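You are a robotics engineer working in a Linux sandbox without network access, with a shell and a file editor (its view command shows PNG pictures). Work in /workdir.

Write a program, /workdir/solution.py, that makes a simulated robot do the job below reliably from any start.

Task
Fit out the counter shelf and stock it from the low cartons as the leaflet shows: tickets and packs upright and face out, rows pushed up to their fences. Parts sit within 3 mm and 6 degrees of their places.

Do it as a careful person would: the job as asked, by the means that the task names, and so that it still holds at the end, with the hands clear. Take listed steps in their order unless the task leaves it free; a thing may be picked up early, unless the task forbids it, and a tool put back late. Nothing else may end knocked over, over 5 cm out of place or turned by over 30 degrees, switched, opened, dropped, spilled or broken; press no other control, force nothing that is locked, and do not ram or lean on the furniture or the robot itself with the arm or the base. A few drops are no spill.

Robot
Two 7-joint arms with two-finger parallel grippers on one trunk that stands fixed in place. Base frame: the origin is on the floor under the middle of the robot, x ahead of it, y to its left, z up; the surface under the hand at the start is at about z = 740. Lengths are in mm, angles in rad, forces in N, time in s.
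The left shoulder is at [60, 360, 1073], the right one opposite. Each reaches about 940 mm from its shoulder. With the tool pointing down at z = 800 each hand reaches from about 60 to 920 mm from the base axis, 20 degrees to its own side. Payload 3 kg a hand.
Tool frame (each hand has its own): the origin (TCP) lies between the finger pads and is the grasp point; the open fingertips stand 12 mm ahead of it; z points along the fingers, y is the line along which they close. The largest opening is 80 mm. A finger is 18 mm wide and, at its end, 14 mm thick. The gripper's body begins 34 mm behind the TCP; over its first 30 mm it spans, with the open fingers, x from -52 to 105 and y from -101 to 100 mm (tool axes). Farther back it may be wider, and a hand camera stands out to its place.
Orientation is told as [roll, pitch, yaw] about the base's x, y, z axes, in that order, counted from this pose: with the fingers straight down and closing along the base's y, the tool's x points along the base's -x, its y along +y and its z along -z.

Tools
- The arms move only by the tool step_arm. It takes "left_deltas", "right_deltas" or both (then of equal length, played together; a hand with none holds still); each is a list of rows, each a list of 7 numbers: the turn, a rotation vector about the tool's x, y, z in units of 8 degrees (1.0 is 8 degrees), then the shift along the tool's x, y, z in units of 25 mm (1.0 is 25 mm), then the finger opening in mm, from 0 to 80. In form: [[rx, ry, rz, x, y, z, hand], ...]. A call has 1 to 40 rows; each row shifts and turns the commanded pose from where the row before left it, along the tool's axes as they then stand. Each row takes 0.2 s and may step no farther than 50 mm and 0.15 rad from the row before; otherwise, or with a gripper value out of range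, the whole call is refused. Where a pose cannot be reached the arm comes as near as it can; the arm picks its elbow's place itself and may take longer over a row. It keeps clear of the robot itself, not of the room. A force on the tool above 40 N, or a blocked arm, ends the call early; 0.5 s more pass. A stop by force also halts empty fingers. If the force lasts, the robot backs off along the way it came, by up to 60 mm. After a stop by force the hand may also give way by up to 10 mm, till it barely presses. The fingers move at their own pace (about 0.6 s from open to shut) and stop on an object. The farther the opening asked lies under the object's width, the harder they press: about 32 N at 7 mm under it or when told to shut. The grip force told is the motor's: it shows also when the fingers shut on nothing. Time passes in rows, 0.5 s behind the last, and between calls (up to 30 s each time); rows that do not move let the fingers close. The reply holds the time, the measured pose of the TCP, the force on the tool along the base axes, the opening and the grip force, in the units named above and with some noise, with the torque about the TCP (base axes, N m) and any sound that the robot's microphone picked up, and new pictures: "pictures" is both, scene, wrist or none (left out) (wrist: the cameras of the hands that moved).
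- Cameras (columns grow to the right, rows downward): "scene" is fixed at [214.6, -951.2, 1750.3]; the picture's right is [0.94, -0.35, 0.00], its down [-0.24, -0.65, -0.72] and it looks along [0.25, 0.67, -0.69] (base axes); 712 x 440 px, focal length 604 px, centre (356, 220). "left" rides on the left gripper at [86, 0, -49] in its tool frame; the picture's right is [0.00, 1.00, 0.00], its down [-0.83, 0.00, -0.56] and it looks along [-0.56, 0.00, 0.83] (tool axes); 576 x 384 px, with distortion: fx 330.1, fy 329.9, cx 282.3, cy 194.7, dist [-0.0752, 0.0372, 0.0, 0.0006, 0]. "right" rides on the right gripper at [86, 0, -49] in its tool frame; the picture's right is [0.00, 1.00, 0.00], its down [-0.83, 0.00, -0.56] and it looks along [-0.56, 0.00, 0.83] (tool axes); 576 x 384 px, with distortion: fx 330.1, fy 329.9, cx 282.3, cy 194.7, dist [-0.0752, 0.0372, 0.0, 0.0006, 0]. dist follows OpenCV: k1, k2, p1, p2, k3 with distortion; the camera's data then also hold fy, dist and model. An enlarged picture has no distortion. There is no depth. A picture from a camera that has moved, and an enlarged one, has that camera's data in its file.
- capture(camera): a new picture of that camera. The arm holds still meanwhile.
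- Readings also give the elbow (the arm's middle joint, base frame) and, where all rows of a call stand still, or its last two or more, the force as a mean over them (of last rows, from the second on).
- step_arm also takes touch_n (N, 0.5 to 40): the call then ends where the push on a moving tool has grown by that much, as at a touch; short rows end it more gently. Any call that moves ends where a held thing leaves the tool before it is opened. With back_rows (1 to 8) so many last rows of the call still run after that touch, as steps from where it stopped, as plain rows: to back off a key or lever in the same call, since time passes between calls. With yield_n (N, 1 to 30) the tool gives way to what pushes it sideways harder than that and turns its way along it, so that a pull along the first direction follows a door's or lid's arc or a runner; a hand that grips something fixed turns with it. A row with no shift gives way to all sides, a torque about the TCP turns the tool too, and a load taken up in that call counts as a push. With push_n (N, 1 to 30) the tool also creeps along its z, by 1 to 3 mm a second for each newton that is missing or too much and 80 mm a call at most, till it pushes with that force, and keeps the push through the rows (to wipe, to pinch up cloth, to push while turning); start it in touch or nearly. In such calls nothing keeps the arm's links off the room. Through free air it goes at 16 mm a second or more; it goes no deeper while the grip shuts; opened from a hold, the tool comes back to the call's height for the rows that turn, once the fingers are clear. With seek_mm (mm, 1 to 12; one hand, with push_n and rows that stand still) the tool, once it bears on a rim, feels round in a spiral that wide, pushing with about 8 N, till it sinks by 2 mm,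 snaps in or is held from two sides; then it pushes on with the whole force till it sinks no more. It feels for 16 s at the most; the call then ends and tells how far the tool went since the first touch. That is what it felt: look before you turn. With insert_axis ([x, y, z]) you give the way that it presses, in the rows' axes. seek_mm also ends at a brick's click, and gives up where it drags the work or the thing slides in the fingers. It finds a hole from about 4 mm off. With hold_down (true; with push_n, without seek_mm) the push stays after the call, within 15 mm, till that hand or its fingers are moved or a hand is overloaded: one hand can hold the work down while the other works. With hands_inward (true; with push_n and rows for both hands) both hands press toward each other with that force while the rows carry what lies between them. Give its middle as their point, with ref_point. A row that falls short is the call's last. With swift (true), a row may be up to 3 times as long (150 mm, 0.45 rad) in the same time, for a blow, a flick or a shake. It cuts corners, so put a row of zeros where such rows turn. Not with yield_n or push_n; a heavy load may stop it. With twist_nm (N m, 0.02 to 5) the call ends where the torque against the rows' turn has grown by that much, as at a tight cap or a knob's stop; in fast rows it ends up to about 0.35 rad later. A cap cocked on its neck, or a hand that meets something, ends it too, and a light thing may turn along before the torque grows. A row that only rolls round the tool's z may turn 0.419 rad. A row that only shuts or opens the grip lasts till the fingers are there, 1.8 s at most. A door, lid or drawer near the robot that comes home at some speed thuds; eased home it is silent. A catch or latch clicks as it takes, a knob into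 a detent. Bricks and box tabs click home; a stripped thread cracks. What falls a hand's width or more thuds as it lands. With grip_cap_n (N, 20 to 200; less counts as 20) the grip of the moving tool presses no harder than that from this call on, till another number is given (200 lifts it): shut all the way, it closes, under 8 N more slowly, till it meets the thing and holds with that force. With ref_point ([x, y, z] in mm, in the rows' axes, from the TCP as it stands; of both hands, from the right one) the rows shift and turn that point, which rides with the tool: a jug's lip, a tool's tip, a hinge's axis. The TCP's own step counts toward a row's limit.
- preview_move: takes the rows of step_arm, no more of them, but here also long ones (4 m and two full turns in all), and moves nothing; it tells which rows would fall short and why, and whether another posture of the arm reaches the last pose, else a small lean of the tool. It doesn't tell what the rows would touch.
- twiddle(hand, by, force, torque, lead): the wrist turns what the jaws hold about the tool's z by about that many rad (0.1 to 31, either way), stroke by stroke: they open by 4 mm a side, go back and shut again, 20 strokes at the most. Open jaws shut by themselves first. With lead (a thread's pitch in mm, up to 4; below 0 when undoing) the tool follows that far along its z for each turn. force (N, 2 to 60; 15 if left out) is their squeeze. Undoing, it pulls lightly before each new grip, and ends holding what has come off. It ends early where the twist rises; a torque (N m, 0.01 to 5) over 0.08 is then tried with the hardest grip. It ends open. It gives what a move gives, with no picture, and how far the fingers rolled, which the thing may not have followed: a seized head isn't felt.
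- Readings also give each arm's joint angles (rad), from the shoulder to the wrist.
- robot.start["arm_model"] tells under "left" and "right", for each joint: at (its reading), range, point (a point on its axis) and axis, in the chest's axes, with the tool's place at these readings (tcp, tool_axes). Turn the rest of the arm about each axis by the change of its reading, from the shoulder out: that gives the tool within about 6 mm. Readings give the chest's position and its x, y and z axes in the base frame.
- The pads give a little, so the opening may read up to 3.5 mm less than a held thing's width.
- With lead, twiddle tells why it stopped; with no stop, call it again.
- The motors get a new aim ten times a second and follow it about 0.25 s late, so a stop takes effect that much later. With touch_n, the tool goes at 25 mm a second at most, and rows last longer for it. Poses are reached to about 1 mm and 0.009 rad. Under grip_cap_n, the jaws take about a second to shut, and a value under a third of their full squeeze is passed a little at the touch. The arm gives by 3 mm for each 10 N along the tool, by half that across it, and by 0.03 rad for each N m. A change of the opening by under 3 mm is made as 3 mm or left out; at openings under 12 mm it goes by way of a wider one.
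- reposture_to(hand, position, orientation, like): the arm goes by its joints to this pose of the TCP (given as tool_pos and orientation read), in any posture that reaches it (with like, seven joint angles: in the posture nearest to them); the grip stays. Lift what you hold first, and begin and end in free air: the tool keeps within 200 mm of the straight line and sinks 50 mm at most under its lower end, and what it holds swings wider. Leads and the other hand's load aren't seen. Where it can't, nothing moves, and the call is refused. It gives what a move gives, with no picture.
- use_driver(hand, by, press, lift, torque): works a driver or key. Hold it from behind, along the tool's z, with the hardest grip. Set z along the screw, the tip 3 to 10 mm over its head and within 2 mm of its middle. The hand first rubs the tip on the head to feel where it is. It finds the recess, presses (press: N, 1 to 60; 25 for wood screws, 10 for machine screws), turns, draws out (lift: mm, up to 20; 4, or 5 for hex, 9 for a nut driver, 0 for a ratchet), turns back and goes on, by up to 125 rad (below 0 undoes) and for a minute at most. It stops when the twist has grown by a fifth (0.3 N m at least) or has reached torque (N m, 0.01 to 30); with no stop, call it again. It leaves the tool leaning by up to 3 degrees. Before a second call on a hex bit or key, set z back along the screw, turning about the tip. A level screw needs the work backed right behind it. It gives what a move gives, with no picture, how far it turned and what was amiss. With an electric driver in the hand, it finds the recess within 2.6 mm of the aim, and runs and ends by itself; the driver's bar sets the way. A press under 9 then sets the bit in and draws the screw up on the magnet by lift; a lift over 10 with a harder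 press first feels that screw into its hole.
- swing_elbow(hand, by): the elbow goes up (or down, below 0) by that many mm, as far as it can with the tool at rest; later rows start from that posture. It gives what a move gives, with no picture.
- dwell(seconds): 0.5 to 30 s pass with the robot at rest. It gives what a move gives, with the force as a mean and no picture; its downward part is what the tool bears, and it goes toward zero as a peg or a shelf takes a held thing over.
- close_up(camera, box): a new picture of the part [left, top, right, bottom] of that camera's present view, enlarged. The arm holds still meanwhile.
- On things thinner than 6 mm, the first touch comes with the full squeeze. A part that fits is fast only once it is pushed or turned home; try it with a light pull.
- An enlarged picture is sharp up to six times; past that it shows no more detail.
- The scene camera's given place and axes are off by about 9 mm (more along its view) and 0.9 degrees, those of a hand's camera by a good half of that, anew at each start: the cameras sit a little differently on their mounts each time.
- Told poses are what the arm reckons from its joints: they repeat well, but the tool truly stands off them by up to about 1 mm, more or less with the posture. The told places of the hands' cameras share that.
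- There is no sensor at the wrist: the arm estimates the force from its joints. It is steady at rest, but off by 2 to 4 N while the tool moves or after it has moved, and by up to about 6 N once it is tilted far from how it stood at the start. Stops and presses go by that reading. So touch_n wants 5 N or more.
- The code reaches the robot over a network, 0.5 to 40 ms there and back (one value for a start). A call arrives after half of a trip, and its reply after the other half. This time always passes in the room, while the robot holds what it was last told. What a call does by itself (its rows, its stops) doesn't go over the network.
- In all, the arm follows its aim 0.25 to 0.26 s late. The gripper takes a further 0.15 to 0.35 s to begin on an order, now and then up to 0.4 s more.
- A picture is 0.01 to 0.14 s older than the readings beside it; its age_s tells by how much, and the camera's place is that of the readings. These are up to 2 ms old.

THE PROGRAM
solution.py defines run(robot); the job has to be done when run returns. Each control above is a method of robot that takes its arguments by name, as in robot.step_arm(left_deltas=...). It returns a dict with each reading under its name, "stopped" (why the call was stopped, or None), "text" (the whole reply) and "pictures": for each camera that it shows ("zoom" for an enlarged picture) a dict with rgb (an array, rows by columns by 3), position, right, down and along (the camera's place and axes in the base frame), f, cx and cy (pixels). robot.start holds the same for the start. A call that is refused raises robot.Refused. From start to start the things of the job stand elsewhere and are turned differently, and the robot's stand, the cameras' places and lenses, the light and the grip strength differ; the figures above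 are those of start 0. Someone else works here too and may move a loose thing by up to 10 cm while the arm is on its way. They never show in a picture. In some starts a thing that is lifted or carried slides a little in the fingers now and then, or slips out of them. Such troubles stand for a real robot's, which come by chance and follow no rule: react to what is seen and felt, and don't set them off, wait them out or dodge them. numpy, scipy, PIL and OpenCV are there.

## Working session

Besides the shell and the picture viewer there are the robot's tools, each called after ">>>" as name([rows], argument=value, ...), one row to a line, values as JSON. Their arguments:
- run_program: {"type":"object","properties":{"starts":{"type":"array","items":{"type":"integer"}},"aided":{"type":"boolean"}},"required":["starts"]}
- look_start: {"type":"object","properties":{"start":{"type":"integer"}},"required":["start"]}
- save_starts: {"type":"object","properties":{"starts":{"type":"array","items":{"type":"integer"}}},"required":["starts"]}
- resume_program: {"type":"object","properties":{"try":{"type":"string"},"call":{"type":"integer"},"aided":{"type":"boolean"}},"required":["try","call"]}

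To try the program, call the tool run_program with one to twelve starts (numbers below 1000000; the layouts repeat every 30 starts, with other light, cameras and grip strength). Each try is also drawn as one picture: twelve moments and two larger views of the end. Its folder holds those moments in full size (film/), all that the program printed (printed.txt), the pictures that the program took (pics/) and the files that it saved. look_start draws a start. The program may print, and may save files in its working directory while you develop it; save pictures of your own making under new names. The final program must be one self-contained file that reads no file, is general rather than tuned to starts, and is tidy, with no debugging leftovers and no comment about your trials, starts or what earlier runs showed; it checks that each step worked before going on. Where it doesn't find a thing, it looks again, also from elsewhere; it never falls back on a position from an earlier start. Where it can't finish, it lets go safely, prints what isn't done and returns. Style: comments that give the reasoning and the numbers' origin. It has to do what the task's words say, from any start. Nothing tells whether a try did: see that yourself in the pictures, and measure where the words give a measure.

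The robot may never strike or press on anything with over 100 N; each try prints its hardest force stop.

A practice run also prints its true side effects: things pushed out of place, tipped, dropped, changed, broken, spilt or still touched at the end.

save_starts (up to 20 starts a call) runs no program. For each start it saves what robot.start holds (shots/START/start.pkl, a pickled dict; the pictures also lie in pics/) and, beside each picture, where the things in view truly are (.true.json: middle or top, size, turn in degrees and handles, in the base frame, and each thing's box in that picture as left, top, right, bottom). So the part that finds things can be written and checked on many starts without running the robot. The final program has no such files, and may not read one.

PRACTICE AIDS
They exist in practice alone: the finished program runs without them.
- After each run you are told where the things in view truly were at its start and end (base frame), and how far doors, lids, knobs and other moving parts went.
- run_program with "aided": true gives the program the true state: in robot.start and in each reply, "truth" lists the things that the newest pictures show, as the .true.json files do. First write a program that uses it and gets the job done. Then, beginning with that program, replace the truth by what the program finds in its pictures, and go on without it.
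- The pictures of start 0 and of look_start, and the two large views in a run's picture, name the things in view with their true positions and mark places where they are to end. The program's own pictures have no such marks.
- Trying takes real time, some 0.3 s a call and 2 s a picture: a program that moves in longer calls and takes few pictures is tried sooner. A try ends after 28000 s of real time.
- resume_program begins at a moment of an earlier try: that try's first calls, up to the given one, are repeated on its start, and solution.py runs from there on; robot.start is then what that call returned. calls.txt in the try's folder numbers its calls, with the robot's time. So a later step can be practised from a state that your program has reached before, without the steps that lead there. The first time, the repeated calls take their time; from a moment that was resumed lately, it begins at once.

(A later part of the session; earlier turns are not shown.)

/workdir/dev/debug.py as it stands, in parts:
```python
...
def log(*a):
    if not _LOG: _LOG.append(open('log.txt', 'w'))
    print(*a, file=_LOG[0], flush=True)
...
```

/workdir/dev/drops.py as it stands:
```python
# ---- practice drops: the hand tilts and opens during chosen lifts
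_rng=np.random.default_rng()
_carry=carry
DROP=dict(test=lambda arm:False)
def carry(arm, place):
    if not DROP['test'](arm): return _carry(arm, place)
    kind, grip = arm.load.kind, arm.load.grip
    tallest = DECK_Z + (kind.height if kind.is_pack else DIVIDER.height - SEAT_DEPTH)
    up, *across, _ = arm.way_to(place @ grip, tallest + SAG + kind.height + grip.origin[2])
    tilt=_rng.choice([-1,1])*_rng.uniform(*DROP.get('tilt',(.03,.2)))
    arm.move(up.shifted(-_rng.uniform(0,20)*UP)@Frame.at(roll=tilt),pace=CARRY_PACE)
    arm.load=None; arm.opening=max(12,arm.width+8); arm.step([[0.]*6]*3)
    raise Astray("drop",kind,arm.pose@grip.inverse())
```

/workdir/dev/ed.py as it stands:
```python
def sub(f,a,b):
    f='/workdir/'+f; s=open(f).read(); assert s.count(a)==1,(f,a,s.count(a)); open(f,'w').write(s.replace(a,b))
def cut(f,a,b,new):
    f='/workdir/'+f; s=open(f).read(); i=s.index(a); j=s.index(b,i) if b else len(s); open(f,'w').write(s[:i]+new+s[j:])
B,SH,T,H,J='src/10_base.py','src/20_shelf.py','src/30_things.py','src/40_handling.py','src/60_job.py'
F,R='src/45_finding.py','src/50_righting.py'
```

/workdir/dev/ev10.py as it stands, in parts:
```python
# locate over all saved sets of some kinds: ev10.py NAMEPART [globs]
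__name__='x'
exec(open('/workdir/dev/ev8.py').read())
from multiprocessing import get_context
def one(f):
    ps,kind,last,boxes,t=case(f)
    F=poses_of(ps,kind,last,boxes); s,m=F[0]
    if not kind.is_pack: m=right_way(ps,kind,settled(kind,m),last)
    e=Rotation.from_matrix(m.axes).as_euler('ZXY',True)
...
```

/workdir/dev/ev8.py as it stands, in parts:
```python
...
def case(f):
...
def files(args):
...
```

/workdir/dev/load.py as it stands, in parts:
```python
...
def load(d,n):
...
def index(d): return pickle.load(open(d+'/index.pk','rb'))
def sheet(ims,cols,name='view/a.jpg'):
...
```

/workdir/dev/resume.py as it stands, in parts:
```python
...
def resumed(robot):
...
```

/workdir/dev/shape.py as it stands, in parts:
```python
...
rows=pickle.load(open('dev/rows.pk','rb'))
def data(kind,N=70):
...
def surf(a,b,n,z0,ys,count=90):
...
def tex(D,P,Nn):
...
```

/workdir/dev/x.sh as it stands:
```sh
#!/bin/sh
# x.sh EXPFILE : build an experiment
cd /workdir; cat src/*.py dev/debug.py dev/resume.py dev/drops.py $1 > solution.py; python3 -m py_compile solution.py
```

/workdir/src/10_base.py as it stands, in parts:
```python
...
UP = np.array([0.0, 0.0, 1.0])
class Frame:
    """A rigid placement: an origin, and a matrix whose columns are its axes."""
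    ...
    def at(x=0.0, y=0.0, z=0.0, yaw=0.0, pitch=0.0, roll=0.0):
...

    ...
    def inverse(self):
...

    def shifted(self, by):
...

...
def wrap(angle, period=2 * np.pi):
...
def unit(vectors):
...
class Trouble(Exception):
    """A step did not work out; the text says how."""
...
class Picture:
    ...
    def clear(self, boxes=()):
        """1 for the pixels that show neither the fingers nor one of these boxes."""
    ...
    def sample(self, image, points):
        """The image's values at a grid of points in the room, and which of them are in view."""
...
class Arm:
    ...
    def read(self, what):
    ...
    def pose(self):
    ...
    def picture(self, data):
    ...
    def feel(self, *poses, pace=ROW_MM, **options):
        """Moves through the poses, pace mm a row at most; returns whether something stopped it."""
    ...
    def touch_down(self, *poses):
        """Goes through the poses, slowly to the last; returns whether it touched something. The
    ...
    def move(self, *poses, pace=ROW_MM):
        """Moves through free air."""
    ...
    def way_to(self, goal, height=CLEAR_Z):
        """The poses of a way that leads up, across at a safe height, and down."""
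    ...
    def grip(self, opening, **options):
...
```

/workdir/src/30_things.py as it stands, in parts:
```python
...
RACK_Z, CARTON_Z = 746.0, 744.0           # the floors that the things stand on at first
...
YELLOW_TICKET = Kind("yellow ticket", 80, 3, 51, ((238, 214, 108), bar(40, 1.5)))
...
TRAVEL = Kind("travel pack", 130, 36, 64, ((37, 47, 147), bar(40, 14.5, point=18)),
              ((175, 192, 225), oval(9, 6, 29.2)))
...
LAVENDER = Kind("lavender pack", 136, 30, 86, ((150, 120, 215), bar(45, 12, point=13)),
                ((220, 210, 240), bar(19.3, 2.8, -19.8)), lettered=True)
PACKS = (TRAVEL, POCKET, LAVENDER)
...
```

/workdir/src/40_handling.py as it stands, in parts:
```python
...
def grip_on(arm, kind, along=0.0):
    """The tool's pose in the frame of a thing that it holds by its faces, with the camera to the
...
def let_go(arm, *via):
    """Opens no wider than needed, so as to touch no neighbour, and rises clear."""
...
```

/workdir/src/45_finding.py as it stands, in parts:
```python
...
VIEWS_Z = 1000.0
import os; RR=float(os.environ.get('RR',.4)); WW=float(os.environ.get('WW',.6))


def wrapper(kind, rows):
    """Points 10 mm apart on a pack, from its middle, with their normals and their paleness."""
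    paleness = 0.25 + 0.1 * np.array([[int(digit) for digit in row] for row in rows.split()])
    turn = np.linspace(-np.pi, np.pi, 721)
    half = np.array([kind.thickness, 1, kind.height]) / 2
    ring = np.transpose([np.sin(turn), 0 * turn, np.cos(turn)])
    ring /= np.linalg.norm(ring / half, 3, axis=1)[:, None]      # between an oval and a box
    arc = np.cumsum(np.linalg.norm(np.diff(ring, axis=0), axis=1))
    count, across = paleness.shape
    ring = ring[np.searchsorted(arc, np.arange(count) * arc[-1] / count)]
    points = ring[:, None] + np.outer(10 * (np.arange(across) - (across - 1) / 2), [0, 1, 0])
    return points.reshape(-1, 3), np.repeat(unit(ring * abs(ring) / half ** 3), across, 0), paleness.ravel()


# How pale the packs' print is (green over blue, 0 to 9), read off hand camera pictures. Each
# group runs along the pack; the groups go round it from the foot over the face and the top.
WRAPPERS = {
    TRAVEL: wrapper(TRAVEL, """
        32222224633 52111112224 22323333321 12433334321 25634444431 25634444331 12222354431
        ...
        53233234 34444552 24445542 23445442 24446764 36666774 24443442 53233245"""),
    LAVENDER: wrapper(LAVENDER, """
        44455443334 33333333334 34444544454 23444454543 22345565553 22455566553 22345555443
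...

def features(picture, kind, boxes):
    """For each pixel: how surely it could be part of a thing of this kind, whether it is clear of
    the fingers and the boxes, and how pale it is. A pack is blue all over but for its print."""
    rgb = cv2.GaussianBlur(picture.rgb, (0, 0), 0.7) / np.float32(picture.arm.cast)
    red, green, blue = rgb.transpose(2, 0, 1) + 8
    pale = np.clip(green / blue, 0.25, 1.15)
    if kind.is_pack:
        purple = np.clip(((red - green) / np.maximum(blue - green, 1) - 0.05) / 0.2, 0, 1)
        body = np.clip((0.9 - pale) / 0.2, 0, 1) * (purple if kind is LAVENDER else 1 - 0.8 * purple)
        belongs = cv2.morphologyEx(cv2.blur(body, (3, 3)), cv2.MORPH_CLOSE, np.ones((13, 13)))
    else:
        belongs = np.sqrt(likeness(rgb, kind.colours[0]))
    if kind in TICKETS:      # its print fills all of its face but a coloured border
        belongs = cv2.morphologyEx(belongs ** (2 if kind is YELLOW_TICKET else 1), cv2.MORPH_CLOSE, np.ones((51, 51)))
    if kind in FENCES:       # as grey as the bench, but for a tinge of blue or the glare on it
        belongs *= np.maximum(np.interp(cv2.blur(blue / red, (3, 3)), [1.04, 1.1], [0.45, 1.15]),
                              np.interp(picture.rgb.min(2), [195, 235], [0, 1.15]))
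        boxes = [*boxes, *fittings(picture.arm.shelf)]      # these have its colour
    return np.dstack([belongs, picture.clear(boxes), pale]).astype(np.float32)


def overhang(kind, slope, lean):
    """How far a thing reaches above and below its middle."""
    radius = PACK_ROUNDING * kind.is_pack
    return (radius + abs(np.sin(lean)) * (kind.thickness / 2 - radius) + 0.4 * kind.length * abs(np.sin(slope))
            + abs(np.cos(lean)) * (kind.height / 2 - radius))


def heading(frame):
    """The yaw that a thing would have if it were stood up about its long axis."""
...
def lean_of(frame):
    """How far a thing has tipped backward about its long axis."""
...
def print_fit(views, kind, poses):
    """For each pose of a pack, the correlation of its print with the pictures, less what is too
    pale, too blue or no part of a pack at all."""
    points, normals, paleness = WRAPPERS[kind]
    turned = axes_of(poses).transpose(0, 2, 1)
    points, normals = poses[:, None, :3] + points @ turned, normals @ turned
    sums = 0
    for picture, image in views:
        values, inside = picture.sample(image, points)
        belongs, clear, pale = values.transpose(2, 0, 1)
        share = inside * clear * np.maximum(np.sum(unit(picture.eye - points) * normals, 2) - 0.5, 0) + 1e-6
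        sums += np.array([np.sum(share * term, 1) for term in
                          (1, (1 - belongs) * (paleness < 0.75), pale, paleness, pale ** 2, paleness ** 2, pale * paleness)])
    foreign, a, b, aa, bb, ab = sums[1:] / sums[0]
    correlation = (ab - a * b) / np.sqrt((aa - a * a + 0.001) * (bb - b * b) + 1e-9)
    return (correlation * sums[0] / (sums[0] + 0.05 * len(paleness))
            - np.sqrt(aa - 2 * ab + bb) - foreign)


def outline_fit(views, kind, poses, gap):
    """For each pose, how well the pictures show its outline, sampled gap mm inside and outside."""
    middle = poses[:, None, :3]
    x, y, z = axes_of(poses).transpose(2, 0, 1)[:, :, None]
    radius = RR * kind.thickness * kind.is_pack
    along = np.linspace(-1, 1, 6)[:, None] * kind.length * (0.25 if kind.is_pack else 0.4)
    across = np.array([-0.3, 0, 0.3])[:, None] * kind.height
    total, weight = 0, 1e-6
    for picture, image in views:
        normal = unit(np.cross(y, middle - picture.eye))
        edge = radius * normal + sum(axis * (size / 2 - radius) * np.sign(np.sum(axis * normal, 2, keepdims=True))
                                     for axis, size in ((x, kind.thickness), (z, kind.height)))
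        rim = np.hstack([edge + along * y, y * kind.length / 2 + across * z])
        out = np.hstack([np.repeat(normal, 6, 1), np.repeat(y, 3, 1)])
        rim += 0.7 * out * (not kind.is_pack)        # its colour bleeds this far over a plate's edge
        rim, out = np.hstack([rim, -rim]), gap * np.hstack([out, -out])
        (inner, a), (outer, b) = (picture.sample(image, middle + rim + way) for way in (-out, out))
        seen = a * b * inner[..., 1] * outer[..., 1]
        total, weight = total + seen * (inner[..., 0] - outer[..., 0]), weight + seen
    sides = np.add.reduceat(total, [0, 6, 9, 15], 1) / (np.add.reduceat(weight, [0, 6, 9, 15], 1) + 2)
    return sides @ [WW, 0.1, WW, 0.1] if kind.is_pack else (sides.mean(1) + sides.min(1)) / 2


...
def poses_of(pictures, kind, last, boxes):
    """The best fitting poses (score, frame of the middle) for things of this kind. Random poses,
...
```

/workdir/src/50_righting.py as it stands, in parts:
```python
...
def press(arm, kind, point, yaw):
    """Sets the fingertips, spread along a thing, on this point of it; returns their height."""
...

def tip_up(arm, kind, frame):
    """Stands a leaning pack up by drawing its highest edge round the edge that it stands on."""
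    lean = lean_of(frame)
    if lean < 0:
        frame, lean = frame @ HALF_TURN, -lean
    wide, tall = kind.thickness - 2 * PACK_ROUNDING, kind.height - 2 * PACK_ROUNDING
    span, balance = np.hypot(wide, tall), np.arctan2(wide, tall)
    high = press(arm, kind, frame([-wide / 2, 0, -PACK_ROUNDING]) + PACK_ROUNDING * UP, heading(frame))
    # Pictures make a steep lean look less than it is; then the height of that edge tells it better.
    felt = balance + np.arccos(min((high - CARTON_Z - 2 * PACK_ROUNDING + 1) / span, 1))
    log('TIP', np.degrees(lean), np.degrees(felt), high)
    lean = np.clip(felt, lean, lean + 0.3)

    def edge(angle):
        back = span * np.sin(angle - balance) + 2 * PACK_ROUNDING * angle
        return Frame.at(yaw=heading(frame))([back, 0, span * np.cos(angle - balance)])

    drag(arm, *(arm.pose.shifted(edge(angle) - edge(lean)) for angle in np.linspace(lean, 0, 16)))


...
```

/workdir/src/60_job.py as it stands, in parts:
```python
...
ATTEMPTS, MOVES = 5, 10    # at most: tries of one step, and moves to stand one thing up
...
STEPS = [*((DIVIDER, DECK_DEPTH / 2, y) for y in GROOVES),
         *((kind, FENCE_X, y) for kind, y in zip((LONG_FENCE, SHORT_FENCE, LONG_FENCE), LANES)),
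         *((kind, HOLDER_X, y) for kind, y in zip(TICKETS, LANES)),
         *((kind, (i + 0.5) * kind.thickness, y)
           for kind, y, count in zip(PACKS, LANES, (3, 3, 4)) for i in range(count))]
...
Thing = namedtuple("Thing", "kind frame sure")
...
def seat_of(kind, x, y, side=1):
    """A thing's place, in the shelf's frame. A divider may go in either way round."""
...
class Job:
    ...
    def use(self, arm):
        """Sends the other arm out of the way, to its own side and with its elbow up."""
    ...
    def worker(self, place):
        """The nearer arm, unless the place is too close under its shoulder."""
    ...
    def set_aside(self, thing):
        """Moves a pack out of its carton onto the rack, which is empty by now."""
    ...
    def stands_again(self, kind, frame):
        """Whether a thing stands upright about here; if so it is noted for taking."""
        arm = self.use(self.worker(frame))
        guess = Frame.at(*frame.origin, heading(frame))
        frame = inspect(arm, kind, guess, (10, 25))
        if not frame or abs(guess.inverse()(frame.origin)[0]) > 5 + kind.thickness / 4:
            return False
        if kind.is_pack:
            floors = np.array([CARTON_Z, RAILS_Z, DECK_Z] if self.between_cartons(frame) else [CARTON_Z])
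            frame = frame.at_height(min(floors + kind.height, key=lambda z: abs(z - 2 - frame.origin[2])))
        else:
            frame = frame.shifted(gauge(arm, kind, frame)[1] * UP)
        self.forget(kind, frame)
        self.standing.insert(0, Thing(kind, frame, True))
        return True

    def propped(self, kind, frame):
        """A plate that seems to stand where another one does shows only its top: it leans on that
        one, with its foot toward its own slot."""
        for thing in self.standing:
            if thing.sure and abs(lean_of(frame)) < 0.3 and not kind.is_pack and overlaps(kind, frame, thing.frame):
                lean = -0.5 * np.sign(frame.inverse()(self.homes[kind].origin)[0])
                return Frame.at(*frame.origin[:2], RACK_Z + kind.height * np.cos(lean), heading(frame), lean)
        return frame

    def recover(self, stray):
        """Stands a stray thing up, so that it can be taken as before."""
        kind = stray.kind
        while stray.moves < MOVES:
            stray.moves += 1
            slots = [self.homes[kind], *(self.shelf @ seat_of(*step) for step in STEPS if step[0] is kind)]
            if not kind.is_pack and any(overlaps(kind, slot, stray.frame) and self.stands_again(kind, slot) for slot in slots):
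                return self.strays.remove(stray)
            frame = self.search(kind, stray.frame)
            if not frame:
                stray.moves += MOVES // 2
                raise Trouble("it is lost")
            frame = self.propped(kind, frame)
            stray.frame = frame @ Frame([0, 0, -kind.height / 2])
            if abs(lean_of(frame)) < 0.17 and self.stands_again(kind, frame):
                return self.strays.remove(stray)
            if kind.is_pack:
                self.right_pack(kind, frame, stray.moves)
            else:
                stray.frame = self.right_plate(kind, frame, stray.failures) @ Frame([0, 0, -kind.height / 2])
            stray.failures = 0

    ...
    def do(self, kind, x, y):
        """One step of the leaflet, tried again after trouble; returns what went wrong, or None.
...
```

View /workdir/view/a.jpg

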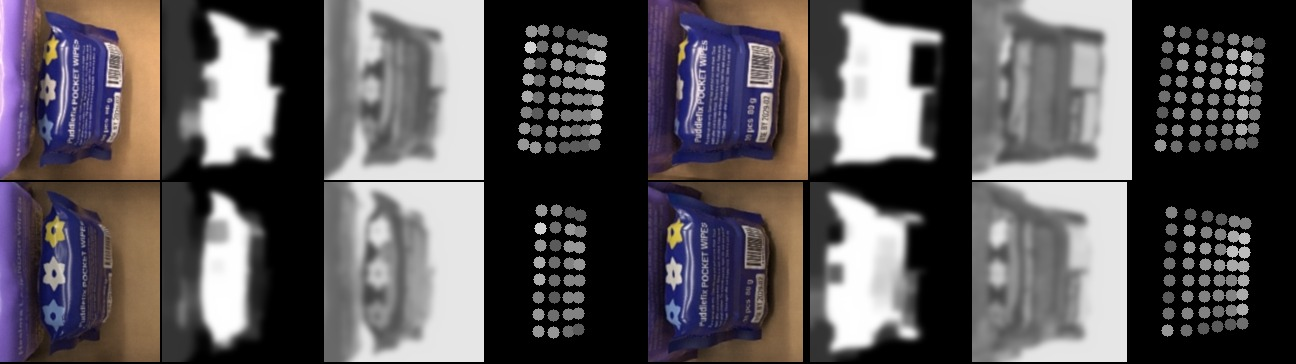

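```bash
cd /workdir && cat > /tmp/a.py <<'E'
__name__='x'
exec(open('/workdir/dev/ev8.py').read())
for f in files(['024_start73:543']):
    ps,kind,last,boxes,t=case(f)
    views=[(p,cv2.GaussianBlur(features(p,kind,boxes),(0,0),3)) for p in ps]
    for s,m in poses_of(ps,kind,last,boxes)[:3]:
        P=np.array([[*m.origin,*Rotation.from_matrix(m.axes).as_euler('ZXY')]])
        print(s,P,print_fit(views,kind,P),outline_fit(views,kind,P,3),[print_fit([v],kind,P) for v in views])
        print([p.sample(im,P[None,:,:3])[0] for p,im in views])
E
python3 /tmp/a.py
```

```text
0.5566120747644732 [[485.18 557.77 764.42  -2.11  -0.     1.61]] [0.46] [0.09] [array([0.3]), array([0.24]), array([0.02]), array([0.32]), array([0.12])]
[array([[[0.  , 1.  , 1.15]]], dtype=float32), array([[[0.  , 0.22, 1.15]]], dtype=float32), array([[[0.17, 0.  , 0.8 ]]], dtype=float32), array([[[0.  , 1.  , 1.15]]], dtype=float32), array([[[0.28, 1.  , 0.94]]], dtype=float32)]
0.5535413973730413 [[496.87 494.27 771.89   0.02  -0.    -0.43]] [0.26] [0.33] [array([0.05]), array([0.21]), array([-0.08]), array([0.17]), array([0.01])]
[array([[[1.  , 1.  , 0.67]]], dtype=float32), array([[[1.  , 1.  , 0.59]]], dtype=float32), array([[[0.23, 0.02, 1.01]]], dtype=float32), array([[[1.  , 1.  , 0.68]]], dtype=float32), array([[[1.  , 1.  , 0.61]]], dtype=float32)]
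0.43909257190874323 [[510.56 544.33 763.44  -2.84   0.     1.29]] [0.26] [0.18] [array([0.13]), array([0.08]), array([0.02]), array([0.08]), array([0.23])]
[array([[[0.  , 1.  , 1.14]]], dtype=float32), array([[[0.01, 1.  , 1.14]]], dtype=float32), array([[[0.04, 0.75, 1.1 ]]], dtype=float32), array([[[0.  , 1.  , 1.14]]], dtype=float32), array([[[0.01, 1.  , 1.14]]], dtype=float32)]
```

```bash
cd /workdir && cat > dev/mkprint.py <<'E'
__name__='x'
exec(open('/workdir/dev/shape.py').read()); exec(open('/workdir/dev/ed.py').read())
import textwrap
txt=''; ims=[]
for kind,nm,cols in zip(PACKS,('TRAVEL','POCKET','LAVENDER'),(9,7,10)):
    D=data(kind,200); D+=[d for d in D if d[4]>3]*2
    a,b=kind.thickness/2-1.5,kind.height/2-2
    P,Nn=surf(a,b,3.6,-1,np.arange(-55,55.1),200); L=np.linalg.norm(np.diff(P[:,0],axis=0),axis=1).sum()
    M,W,_=tex(D,P,Nn); f=np.clip(M[...,3],.25,1.15); ok=W[:,35:75].min(1)>0.02*np.median(W[:,55])
    for i in list(range(0,14))+list(range(187,200)):
        if not ok[i]: f[i]=f[(100-i)%200]; ok[i]=True
    f[~ok]=np.median(f[ok][:,20:90]) if kind is LAVENDER else np.median(f[75:85,20:90])
    f=gaussian_filter(f,(2*200/L,3),mode=('wrap','nearest')); n=2*round(L/10)
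    ys=(np.arange(cols)-(cols-1)/2)*10
    g=map_coordinates(f,np.meshgrid(np.arange(n)*200/n,ys+55,indexing='ij'),order=1)
    ims+=[cv2.resize(M[...,:3],(222,400)),cv2.resize(g*220,(cols*20,400),interpolation=0)]
    words=[''.join(str(int(round((x-.25)/.9*9))) for x in r) for r in g]
    txt+=f'    {nm}: wrapper({nm}, """\n        '+'\n        '.join(textwrap.wrap(' '.join(words),100))+'"""),\n'
print(txt); sheet(ims,6)
cut(F,"    TRAVEL: wrapper(","}\n",txt)
E
python3 dev/mkprint.py
python3 - <<'E'
exec(open('/workdir/dev/ed.py').read())
cut(F,"def wrapper","# How pale",'''def wrapper(kind, rows):
    """Points on a pack, from its middle, with their normals and their paleness. The section's
    shape, between an oval and a box, is the one that makes views from all sides agree."""
    paleness = 0.25 + 0.1 * np.array([[int(digit) for digit in row] for row in rows.split()])
    turn = np.linspace(-np.pi, np.pi, 721)
    half = np.array([kind.thickness - 3, 2, kind.height - 4]) / 2
    ring = np.transpose([np.sin(turn), 0 * turn, np.cos(turn)])
    ring /= np.linalg.norm(ring / half, 3.6, axis=1)[:, None]
    arc = np.cumsum(np.linalg.norm(np.diff(ring, axis=0), axis=1))
    count, across = paleness.shape
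    ring = ring[np.searchsorted(arc, np.arange(count) * arc[-1] / count)]
    points = ring[:, None] + np.outer(10 * (np.arange(across) - (across - 1) / 2), [0, 1, 0]) - UP
    return points.reshape(-1, 3), np.repeat(unit(ring * abs(ring) ** 1.6 / half ** 3.6), across, 0), paleness.ravel()


''')
sub(F,'''        belongs = cv2.morphologyEx(cv2.blur(body, (3, 3)), cv2.MORPH_CLOSE, np.ones((13, 13)))
''','''        body = cv2.blur(body, (3, 3))
        label = closed(body * clear, 121) * np.interp(red / blue, [1.45, 1.75], [1, 0])     # not carton brown
        belongs = np.maximum(closed(body, 13), closed(label, 13))
''')
sub(F,"    pale = np.clip(green / blue, 0.25, 1.15)\n","    pale, clear = np.clip(green / blue, 0.25, 1.15), picture.clear(boxes)\n")
sub(F,"[belongs, picture.clear(boxes), pale]","[belongs, clear, pale]")
sub(F,"cv2.morphologyEx(belongs ** (2 if kind is YELLOW_TICKET else 1), cv2.MORPH_CLOSE, np.ones((51, 51)))","closed(belongs ** (2 if kind is YELLOW_TICKET else 1), 51)")
sub(F,"def features(",'''def closed(image, size):
    """The image with its dark gaps of up to this many pixels filled."""
    return cv2.morphologyEx(np.pad(image, size), cv2.MORPH_CLOSE, np.ones((size, size)))[size:-size, size:-size]


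def features(''')
sub(F,"(1 - belongs) * (paleness < 0.75)","1 - belongs")
sub(F,"normals, 2) - 0.5, 0)","normals, 2) - 0.3, 0)")
E
for o in "0.3 0.3" "0.4 0.3" "0.4 0.6"; do set -- $o; echo == $o; RR=$1 WW=$2 python3 dev/ev10.py pack 024 049_start80 049_start81:197 049_start83:349 049_start83:390; done
```

```text
    TRAVEL: wrapper(TRAVEL, """
        334444476 113344465 211111222 111111111 111111111 222111111 553333332 663433333 662333333 652333334
        542323223 322223222 221112332 221111221 211111222 222222353 222222463 112222242 111222222 333333333
        555555555 555555555 555555555 333333333 222222223 433345555 555557777 777767777 777777777 545444444
        211111121 222222243"""),
    POCKET: wrapper(POCKET, """
        5557588 5547577 7445457 8767667 7777777 7787787 7777777 8888777 7888577 7888489 7888479 7888446
        5887334 3674455 3343333 4546466 5557588 4447376 4333334 4333334 4544454 4555554 4555553 3445553
        3445553 3555665 4554777 6666787 7777777 5665554 3333333 4447476"""),
    LAVENDER: wrapper(LAVENDER, """
        4555544444 3444444433 4333344433 4444444444 4444444444 4444444444 4444444444 4444444444 5444454434
        4455554434 3344454444 3344444444 4455555544 4455555544 4444555544 4334444544 4333344444 4333334433
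        3444444433 4555544444 3444444333 3333333333 3333333333 4443444444 4333444444 4444444443 4444444443
        4444444444 4444444444 4444445555 4544457776 5656558887 6777659997 8889869998 7888868888 4444444444
        3333333333 3444444333"""),

== 0.3 0.3
024 66/loc0346 travel p 1.00/-0.02 [ 312 -276  776] [ -5   0 -44] err [0 0 1] y-4 t44
024 71/loc0406 travel p 0.83/0.00 [693 504 775] [ 13   0 -21] err [-3  0 -2] y14 t32
024 72/loc0463 pocket p 1.01/0.00 [583 406 757] [16  0 89] err [ 1  1 -4] y15 t90
024 73/loc0543 pocket p 0.61/0.32 [497 492 773] [ -5  -1 -36] err [-3 -1 -2] y-4 t46
049 80/loc0261 pocket p 0.70/0.44 [370 310 776] [0 0 1] err [-12   0  -3] y-1 t22
049 80/loc0278 pocket p 0.62/0.04 [377 310 775] [  1   1 -13] err [-5  0 -4] y-1 t22
049 81/loc0197 travel p 1.01/0.32 [ 454 -219  773] [ 2  0 -6] err [ 2  2 -3] y3 t0
049 83/loc0349 pocket p 0.88/0.16 [525 409 776] [10  1  4] err [-2  0 -1] y10 t0
049 83/loc0390 pocket p 0.90/0.39 [703 445 775] [14  0  6] err [-2 -1 -2] y14 t0
== 0.4 0.3
024 66/loc0346 travel p 1.07/-0.00 [ 312 -276  777] [ -4   0 -44] err [0 0 2] y-4 t44
024 71/loc0406 travel p 0.85/0.36 [694 504 777] [ 14   0 -23] err [-2  0  0] y14 t32
024 72/loc0463 pocket p 1.04/0.00 [583 406 757] [16  0 89] err [ 1  1 -4] y15 t90
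024 73/loc0543 pocket p 0.63/0.41 [498 493 773] [ -4   0 -38] err [-2  0 -2] y-4 t46
049 80/loc0261 pocket p 0.71/0.57 [374 310 776] [ 0  0 -8] err [-8  0 -3] y-1 t22
049 80/loc0278 pocket p 0.66/0.04 [375 310 774] [ 1  0 -9] err [-7  0 -5] y-1 t22
049 81/loc0197 travel p 1.01/0.32 [ 454 -219  773] [ 2  0 -6] err [ 2  2 -3] y3 t0
049 83/loc0349 pocket p 0.90/0.17 [526 409 776] [11  0  4] err [-1  0 -1] y10 t0
049 83/loc0390 pocket p 0.91/0.33 [703 445 776] [14  0  6] err [-2 -1 -1] y14 t0
== 0.4 0.6
024 66/loc0346 travel p 1.32/0.00 [ 312 -276  776] [ -4   0 -44] err [0 0 1] y-4 t44
024 71/loc0406 travel p 1.01/0.00 [693 505 776] [ 14   0 -21] err [-3  1 -1] y14 t32
024 72/loc0463 pocket p 1.31/0.00 [583 406 757] [16  0 89] err [ 1  1 -4] y15 t90
024 73/loc0543 pocket p 0.81/0.39 [497 493 773] [ -5   0 -36] err [-3  0 -2] y-4 t46
049 80/loc0261 pocket p 0.82/0.53 [370 310 776] [0 0 1] err [-12   0  -3] y-1 t22
049 80/loc0278 pocket p 0.84/0.17 [374 310 774] [ 1  1 -6] err [-8  0 -5] y-1 t22
049 81/loc0197 travel p 1.42/0.65 [ 454 -219  774] [ 2  1 -5] err [ 2  2 -2] y3 t0
049 83/loc0349 pocket p 1.18/0.44 [526 409 776] [10  1  4] err [-1  0 -1] y10 t0
049 83/loc0390 pocket p 1.17/0.49 [703 445 775] [15 -1  6] err [-2 -1 -2] y14 t0
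```

View /workdir/view/a.jpg

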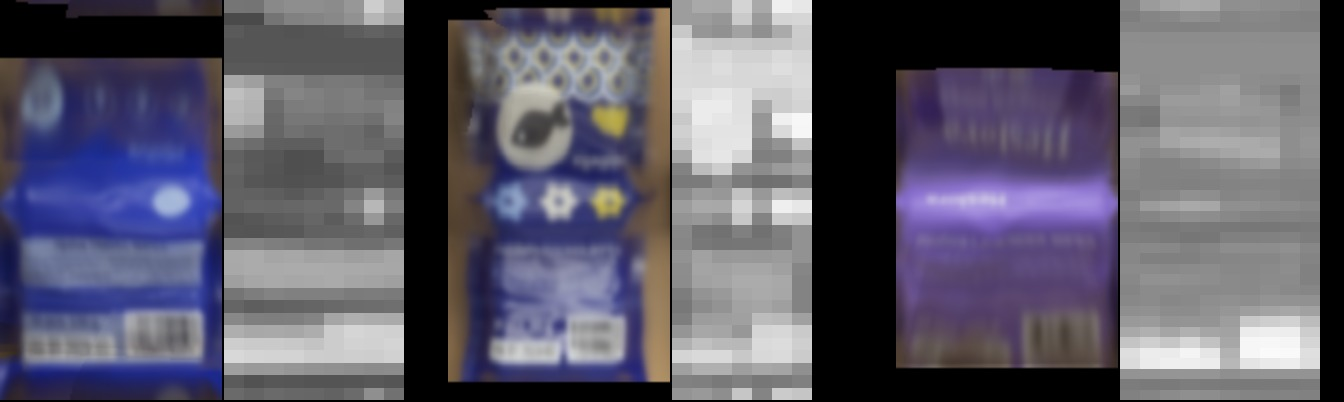

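```bash
cd /workdir && python3 - <<'E'
exec(open('/workdir/dev/ed.py').read())
sub(F,"import os; RR=float(os.environ.get('RR',.4)); WW=float(os.environ.get('WW',.6))\n","")
sub(F,"RR * kind","0.4 * kind"); sub(F,"[WW, 0.1, WW, 0.1]","[0.3, 0.1, 0.3, 0.1]")
sub(F,"# group runs along the pack; the groups go round it from the foot over the face and the top.","# group runs along the pack in steps of 10 mm; the groups go round it in steps of 5 mm, from the\n# foot over the face and the top.")
cut(J,"    def propped(","    def recover(",'''    def neighbour(self, kind, frame):
        """The gap between a thing's top and the nearest thing that stands beside it, and that thing."""
        beside = [(abs(thing.frame.inverse()(frame.origin)), thing) for thing in self.standing
                  if thing.sure and thing.frame is not frame]
        return min(((x - (kind.thickness + thing.kind.thickness) / 2, thing) for (x, y, _), thing in beside
                    if y < (kind.length + thing.kind.length) / 2), key=lambda pair: pair[0], default=(np.inf, None))

    def propped(self, kind, frame):
        """A thing that leans on its neighbour is half hidden, and may seem to stand upright. A plate
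        cannot do that there; a pack can, but is then about 4 mm lower than it is over its edge."""
        gap, other = self.neighbour(kind, frame)
        if abs(lean_of(frame)) > 0.3 or gap > 8:
            return frame
        if not kind.is_pack:
            lean = -0.5 * np.sign(frame.inverse()(self.homes[kind].origin)[0])
            return Frame.at(*frame.origin[:2], RACK_Z + kind.height * np.cos(lean), heading(frame), lean)
        side = np.sign(frame.inverse()(other.frame.origin)[0])
        high = press(self.active, kind, frame([-6 * side, 0, 2]), heading(frame))
        log('PROPPED', high - CARTON_Z - kind.height)
        return Frame.at(*frame.origin, heading(frame), 0.38 * side * (high > CARTON_Z + kind.height + 1))

    def make_room(self, thing):
        """Makes room for a finger beside a pack: a taller neighbour is set aside, and from a
        shorter one the pack is drawn away by the end that stands out."""
        kind, frame, _ = thing
        gap, other = self.neighbour(kind, frame)
        log('GAP', gap, other and other.kind.name)
        if gap < 23 and other.kind is LAVENDER:
            self.set_aside(other)
        elif gap < 23:
            x, y, _ = frame.inverse()(other.frame.origin)
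            shift = -np.sign(x) * (28 - gap) * frame.axes[:, 0]
            self.standing[self.standing.index(thing)] = Thing(kind, frame.shifted(shift), True)
            slide(self.use(self.worker(frame)), kind, frame, y - np.copysign(other.kind.length / 2 + 8, y), shift)

''')
sub(J,'''        self.standing.insert(0, Thing(kind, frame, True))
        return True
''','''        self.standing.insert(0, Thing(kind, frame, True))
        return True
''')
sub(J,'''            if abs(lean_of(frame)) < 0.17 and self.stands_again(kind, frame):
                return self.strays.remove(stray)
''','''            if abs(lean_of(frame)) < 0.17 and self.stands_again(kind, frame):
                self.strays.remove(stray)
                return kind.is_pack and self.make_room(self.standing[0])
''')
sub(R,'''def tip_up(''','''def slide(arm, kind, frame, along, shift):
    """Shifts a standing pack by a pinch so far along it, near its end."""
    grasp = frame @ grip_on(arm, kind, arm.side * along)
    arm.opening = kind.thickness + 4
    arm.move(*arm.way_to(grasp.shifted(60 * UP)))
    if arm.touch_down(grasp.shifted(20 * UP), grasp) and arm.pose.origin[2] > grasp.origin[2] + 10:
        raise Trouble("the fingers did not get round its end")
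    arm.grip(0, grip_cap_n=20)
    arm.feel(arm.pose.shifted(shift), pace=2, touch_n=8)
    let_go(arm)


def tip_up(''')
E
for s in 76 77 78 79; do grep -B6 -m1 "===== travel" runs/048_start$s/log.txt | grep "#" | tail -1 | cut -c1-30; done
cat > dev/exp17.py <<'E'
def run(robot):
    global RESUME
    RESUME=next((d.split('/')[-2],int(l.split()[0][1:])) for d in _gl.glob('/workdir/runs/048*/log.txt') for l in open(d) if f" t{robot.start['clock']} " in l or ('#' in l[:5] and ' t' in l[:12] and abs(float(l.split()[1][1:])-robot.start['clock'])<8 and 'pictures' in l and np.allclose(eval(l[l.index('['):l.index(']')+1]),robot.start['right_tool_pos'],atol=1.5)))
    print(RESUME,end='')
    job=resumed(robot)
    job.placed={(x,y):(k,seat_of(k,x,y)) for k,x,y in STEPS[:10]}
    todo=[]
    DROP['test']=lambda arm: bool(todo) and todo.pop()
    DROP['tilt']=(.2,.55)
    for kind,x,y in STEPS[10:]:
        todo[:]=[_rng.random()<.8]
        p=job.do(kind,x,y)
        if p: print('FAILED',p); break
ATTEMPTS=3; MOVES=7
E
```

```text
   #267 t500.1 r n1 [505.5, -3
   #315 t625.0 r n1 [602.9, -3
   #265 t488.4 r n1 [498.8, 9.
   #232 t419.2 r n1 [600.1, 12
```

```bash
cd /workdir && cat >> dev/resume.py <<'E'
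def after_plates(robot):
    global RESUME
    RESUME=min([('048_start76',267),('048_start77',315),('048_start78',265),('048_start79',232)],key=lambda r:np.linalg.norm(np.subtract(_pk.load(open(f'/workdir/runs/{r[0]}/p{r[1]}.pkl','rb'))['read']['right_tool_pos'],robot.start['right_tool_pos'])))
    job=resumed(robot)
    job.placed={(x,y):(k,seat_of(k,x,y)) for k,x,y in STEPS[:10]}
    return job
E
cat > dev/exp17.py <<'E'
def run(robot):
    job=after_plates(robot)
    todo=[]
    DROP['test']=lambda arm: bool(todo) and todo.pop()
    DROP['tilt']=(.2,.55)
    for kind,x,y in STEPS[10:]:
        todo[:]=[_rng.random()<.8]
        p=job.do(kind,x,y)
        if p: print('FAILED',p); break
ATTEMPTS=3; MOVES=7
E
dev/x.sh dev/exp17.py
```

```text
(no output)
```

>>> resume_program(try="048_start76", call=267, aided=true)

```text
start 76: the program ran to its end; ended at 976 s after 203 calls; force stops 0; side effects: none; picture: runs/050_start76/film.png
truly, at the start (base frame, mm): lane divider middle [344.0, 145.0, 774.0], turned -86.0 degrees; lane divider middle [357.0, -54.0, 774.0], turned -86.0 degrees; lane divider middle [374.0, 147.0, 774.0], turned -86.0 degrees; lane divider middle [388.0, -52.0, 774.0], turned -86.0 degrees; long front fence middle [309.0, 192.0, 767.0], turned -86.0 degrees; blue price ticket middle [297.0, -84.0, 771.0], turned -86.0 degrees; short front fence middle [320.0, 43.0, 767.0], turned -86.0 degrees; yellow price ticket middle [280.0, 166.0, 771.0], turned -86.0 degrees; long front fence middle [330.0, -105.0, 767.0], turned -86.0 degrees; purple price ticket middle [289.0, 41.0, 771.0], turned -86.0 degrees; lavender wipes pack middle [341.0, 452.0, 787.0], turned -104.0 degrees; pocket wipes pack middle [402.0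, 435.0, 777.0], turned -107.0 degrees; travel wipes pack middle [463.0, 418.0, 776.0], turned -104.0 degrees; lavender wipes pack middle [523.0, 401.0, 787.0], turned 74.0 degrees; pocket wipes pack middle [584.0, 384.0, 777.0], turned -103.0 degrees; travel wipes pack middle [304.0, -281.0, 776.0], turned -89.0 degrees
truly, at the end (base frame, mm): lane divider middle [542.0, -6.0, 784.0], turned -180.0 degrees; lane divider middle [543.0, -154.0, 784.0], turned -180.0 degrees; short front fence middle [465.0, 50.0, 778.0], turned -90.0 degrees; yellow price ticket middle [440.0, 51.0, 782.0], turned -90.0 degrees; long front fence middle [465.0, -79.0, 777.0], turned -90.0 degrees; purple price ticket middle [440.0, -80.0, 781.0], turned -90.0 degrees; lavender wipes pack middle [341.0, 452.0, 787.0], turned -104.0 degrees; travel wipes pack middle [320.0, -282.0, 762.0], turned -94.0 degrees; lavender wipes pack middle [394.0, -288.0, 787.0], turned -96.0 degrees; pocket wipes pack middle [431.0, -285.0, 777.0], turned 86.0 degrees; lavender wipes pack middle [524.0, -289.0, 759.0], turned -102.0 degrees; low carton middle [430.0, -286.0, 756.0], turned -91.0 degrees; teal sample box lid flap middle [450.0, -583.0, 741.0], turned to 0.0 degrees (shut 90.0, open 0.0); teal sample box lid middle [450.0, -684.0, 741.0], turned to 0.0 degrees (shut 90.0, open 0.0); teal sample box left lid wing middle [334.0, -681.0, 741.0], turned to 0.0 degrees (shut 90.0, open 0.0); teal sample box back wall middle [450.0, -790.0, 741.0], turned to -0.0 degrees (shut 90.0, open 0.0)
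truly, parts that move: teal sample box lid flap turns from 90 (shut) to 0 (open) degrees: 0 at the start, 0 to 0 on the way, 0 at the end; teal sample box lid turns from 90 (shut) to 0 (open) degrees: 0 at the start, 0 to 0 on the way, 0 at the end; teal sample box left lid wing turns from 90 (shut) to 0 (open) degrees: 0 at the start, 0 to 0 on the way, 0 at the end; teal sample box back wall turns from 90 (shut) to 0 (open) degrees: -0 at the start, -0 to -0 on the way, -0 at the end

 285 travel pack drop; L296:tNone?
 311 travel pack the fingers did not get round it; L322:tNone?
 355 travel pack drop; L366:t90
 374 pocket pack the fingers did not get round it; L407:t90
 419 lavender pack drop; L433:t90
 446 lavender pack the fingers did not close on it; L460:t90 467 the left arm does not reach [ 337. -281.  827.]; 468 the left arm does not reach [ 339. -284.  900.];FAILED it has fallen and could not be stood up
```

>>> resume_program(try="048_start79", call=232, aided=true)

```text
start 79: the program ran to its end; ended at 1615 s after 556 calls; force stops 0; side effects: none; picture: runs/051_start79/film.png
truly, at the start (base frame, mm): lane divider middle [463.0, 180.0, 774.0], turned -91.0 degrees; lane divider middle [460.0, -20.0, 774.0], turned -91.0 degrees; lane divider middle [494.0, 179.0, 774.0], turned -91.0 degrees; lane divider middle [491.0, -21.0, 774.0], turned -91.0 degrees; long front fence middle [433.0, 229.0, 767.0], turned -91.0 degrees; blue price ticket middle [398.0, -44.0, 771.0], turned -91.0 degrees; short front fence middle [431.0, 80.0, 767.0], turned -91.0 degrees; yellow price ticket middle [401.0, 206.0, 771.0], turned -91.0 degrees; long front fence middle [429.0, -69.0, 767.0], turned -91.0 degrees; purple price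 ticket middle [400.0, 81.0, 771.0], turned -91.0 degrees; lavender wipes pack middle [500.0, 493.0, 787.0], turned -99.0 degrees; pocket wipes pack middle [562.0, 482.0, 777.0], turned -103.0 degrees; travel wipes pack middle [623.0, 470.0, 776.0], turned -100.0 degrees; lavender wipes pack middle [685.0, 459.0, 787.0], turned 78.0 degrees; pocket wipes pack middle [747.0, 447.0, 777.0], turned -99.0 degrees; travel wipes pack middle [447.0, -246.0, 776.0], turned -89.0 degrees
truly, at the end (base frame, mm): lane divider middle [643.0, 304.0, 784.0], turned 0.0 degrees; lane divider middle [643.0, 44.0, 784.0], turned 0.0 degrees; lane divider middle [642.0, 156.0, 784.0], turned 0.0 degrees; lane divider middle [642.0, -104.0, 784.0], turned -180.0 degrees; blue price ticket middle [540.0, 230.0, 781.0], turned -90.0 degrees; short front fence middle [564.0, 100.0, 777.0], turned -90.0 degrees; yellow price ticket middle [540.0, 100.0, 782.0], turned -90.0 degrees; long front fence middle [564.0, -29.0, 777.0], turned -90.0 degrees; purple price ticket middle [538.0, -29.0, 781.0], turned -90.0 degrees; lavender wipes pack middle [614.0, -30.0, 811.0], turned -90.0 degrees; pocket wipes pack middle [618.0, 102.0, 801.0], turned -90.0 degrees; lavender wipes pack middle [583.0, -30.0, 811.0], turned -90.0 degrees; pocket wipes pack middle [653.0, 99.0, 801.0], turned -90.0 degrees; lavender wipes pack middle [644.0, -30.0, 811.0], turned -90.0 degrees; pocket wipes pack middle [584.0, 99.0, 801.0], turned -90.0 degrees; lavender wipes pack middle [674.0, -29.0, 811.0], turned -90.0 degrees

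 250 travel pack drop; L261:tNone?
 297 travel pack drop; L308:t21 L326:t0
 370 travel pack drop; L381:t0
 396 travel pack the fingers did not get round it; L407:t0
 466 pocket pack drop; L477:t0
 519 pocket pack drop; L530:t23 L545:t0
 609 lavender pack drop; L620:t90 L637:t90 L678:t0
 704 lavender pack drop; L715:tNone? L727:tNone? L768:tNone?
```

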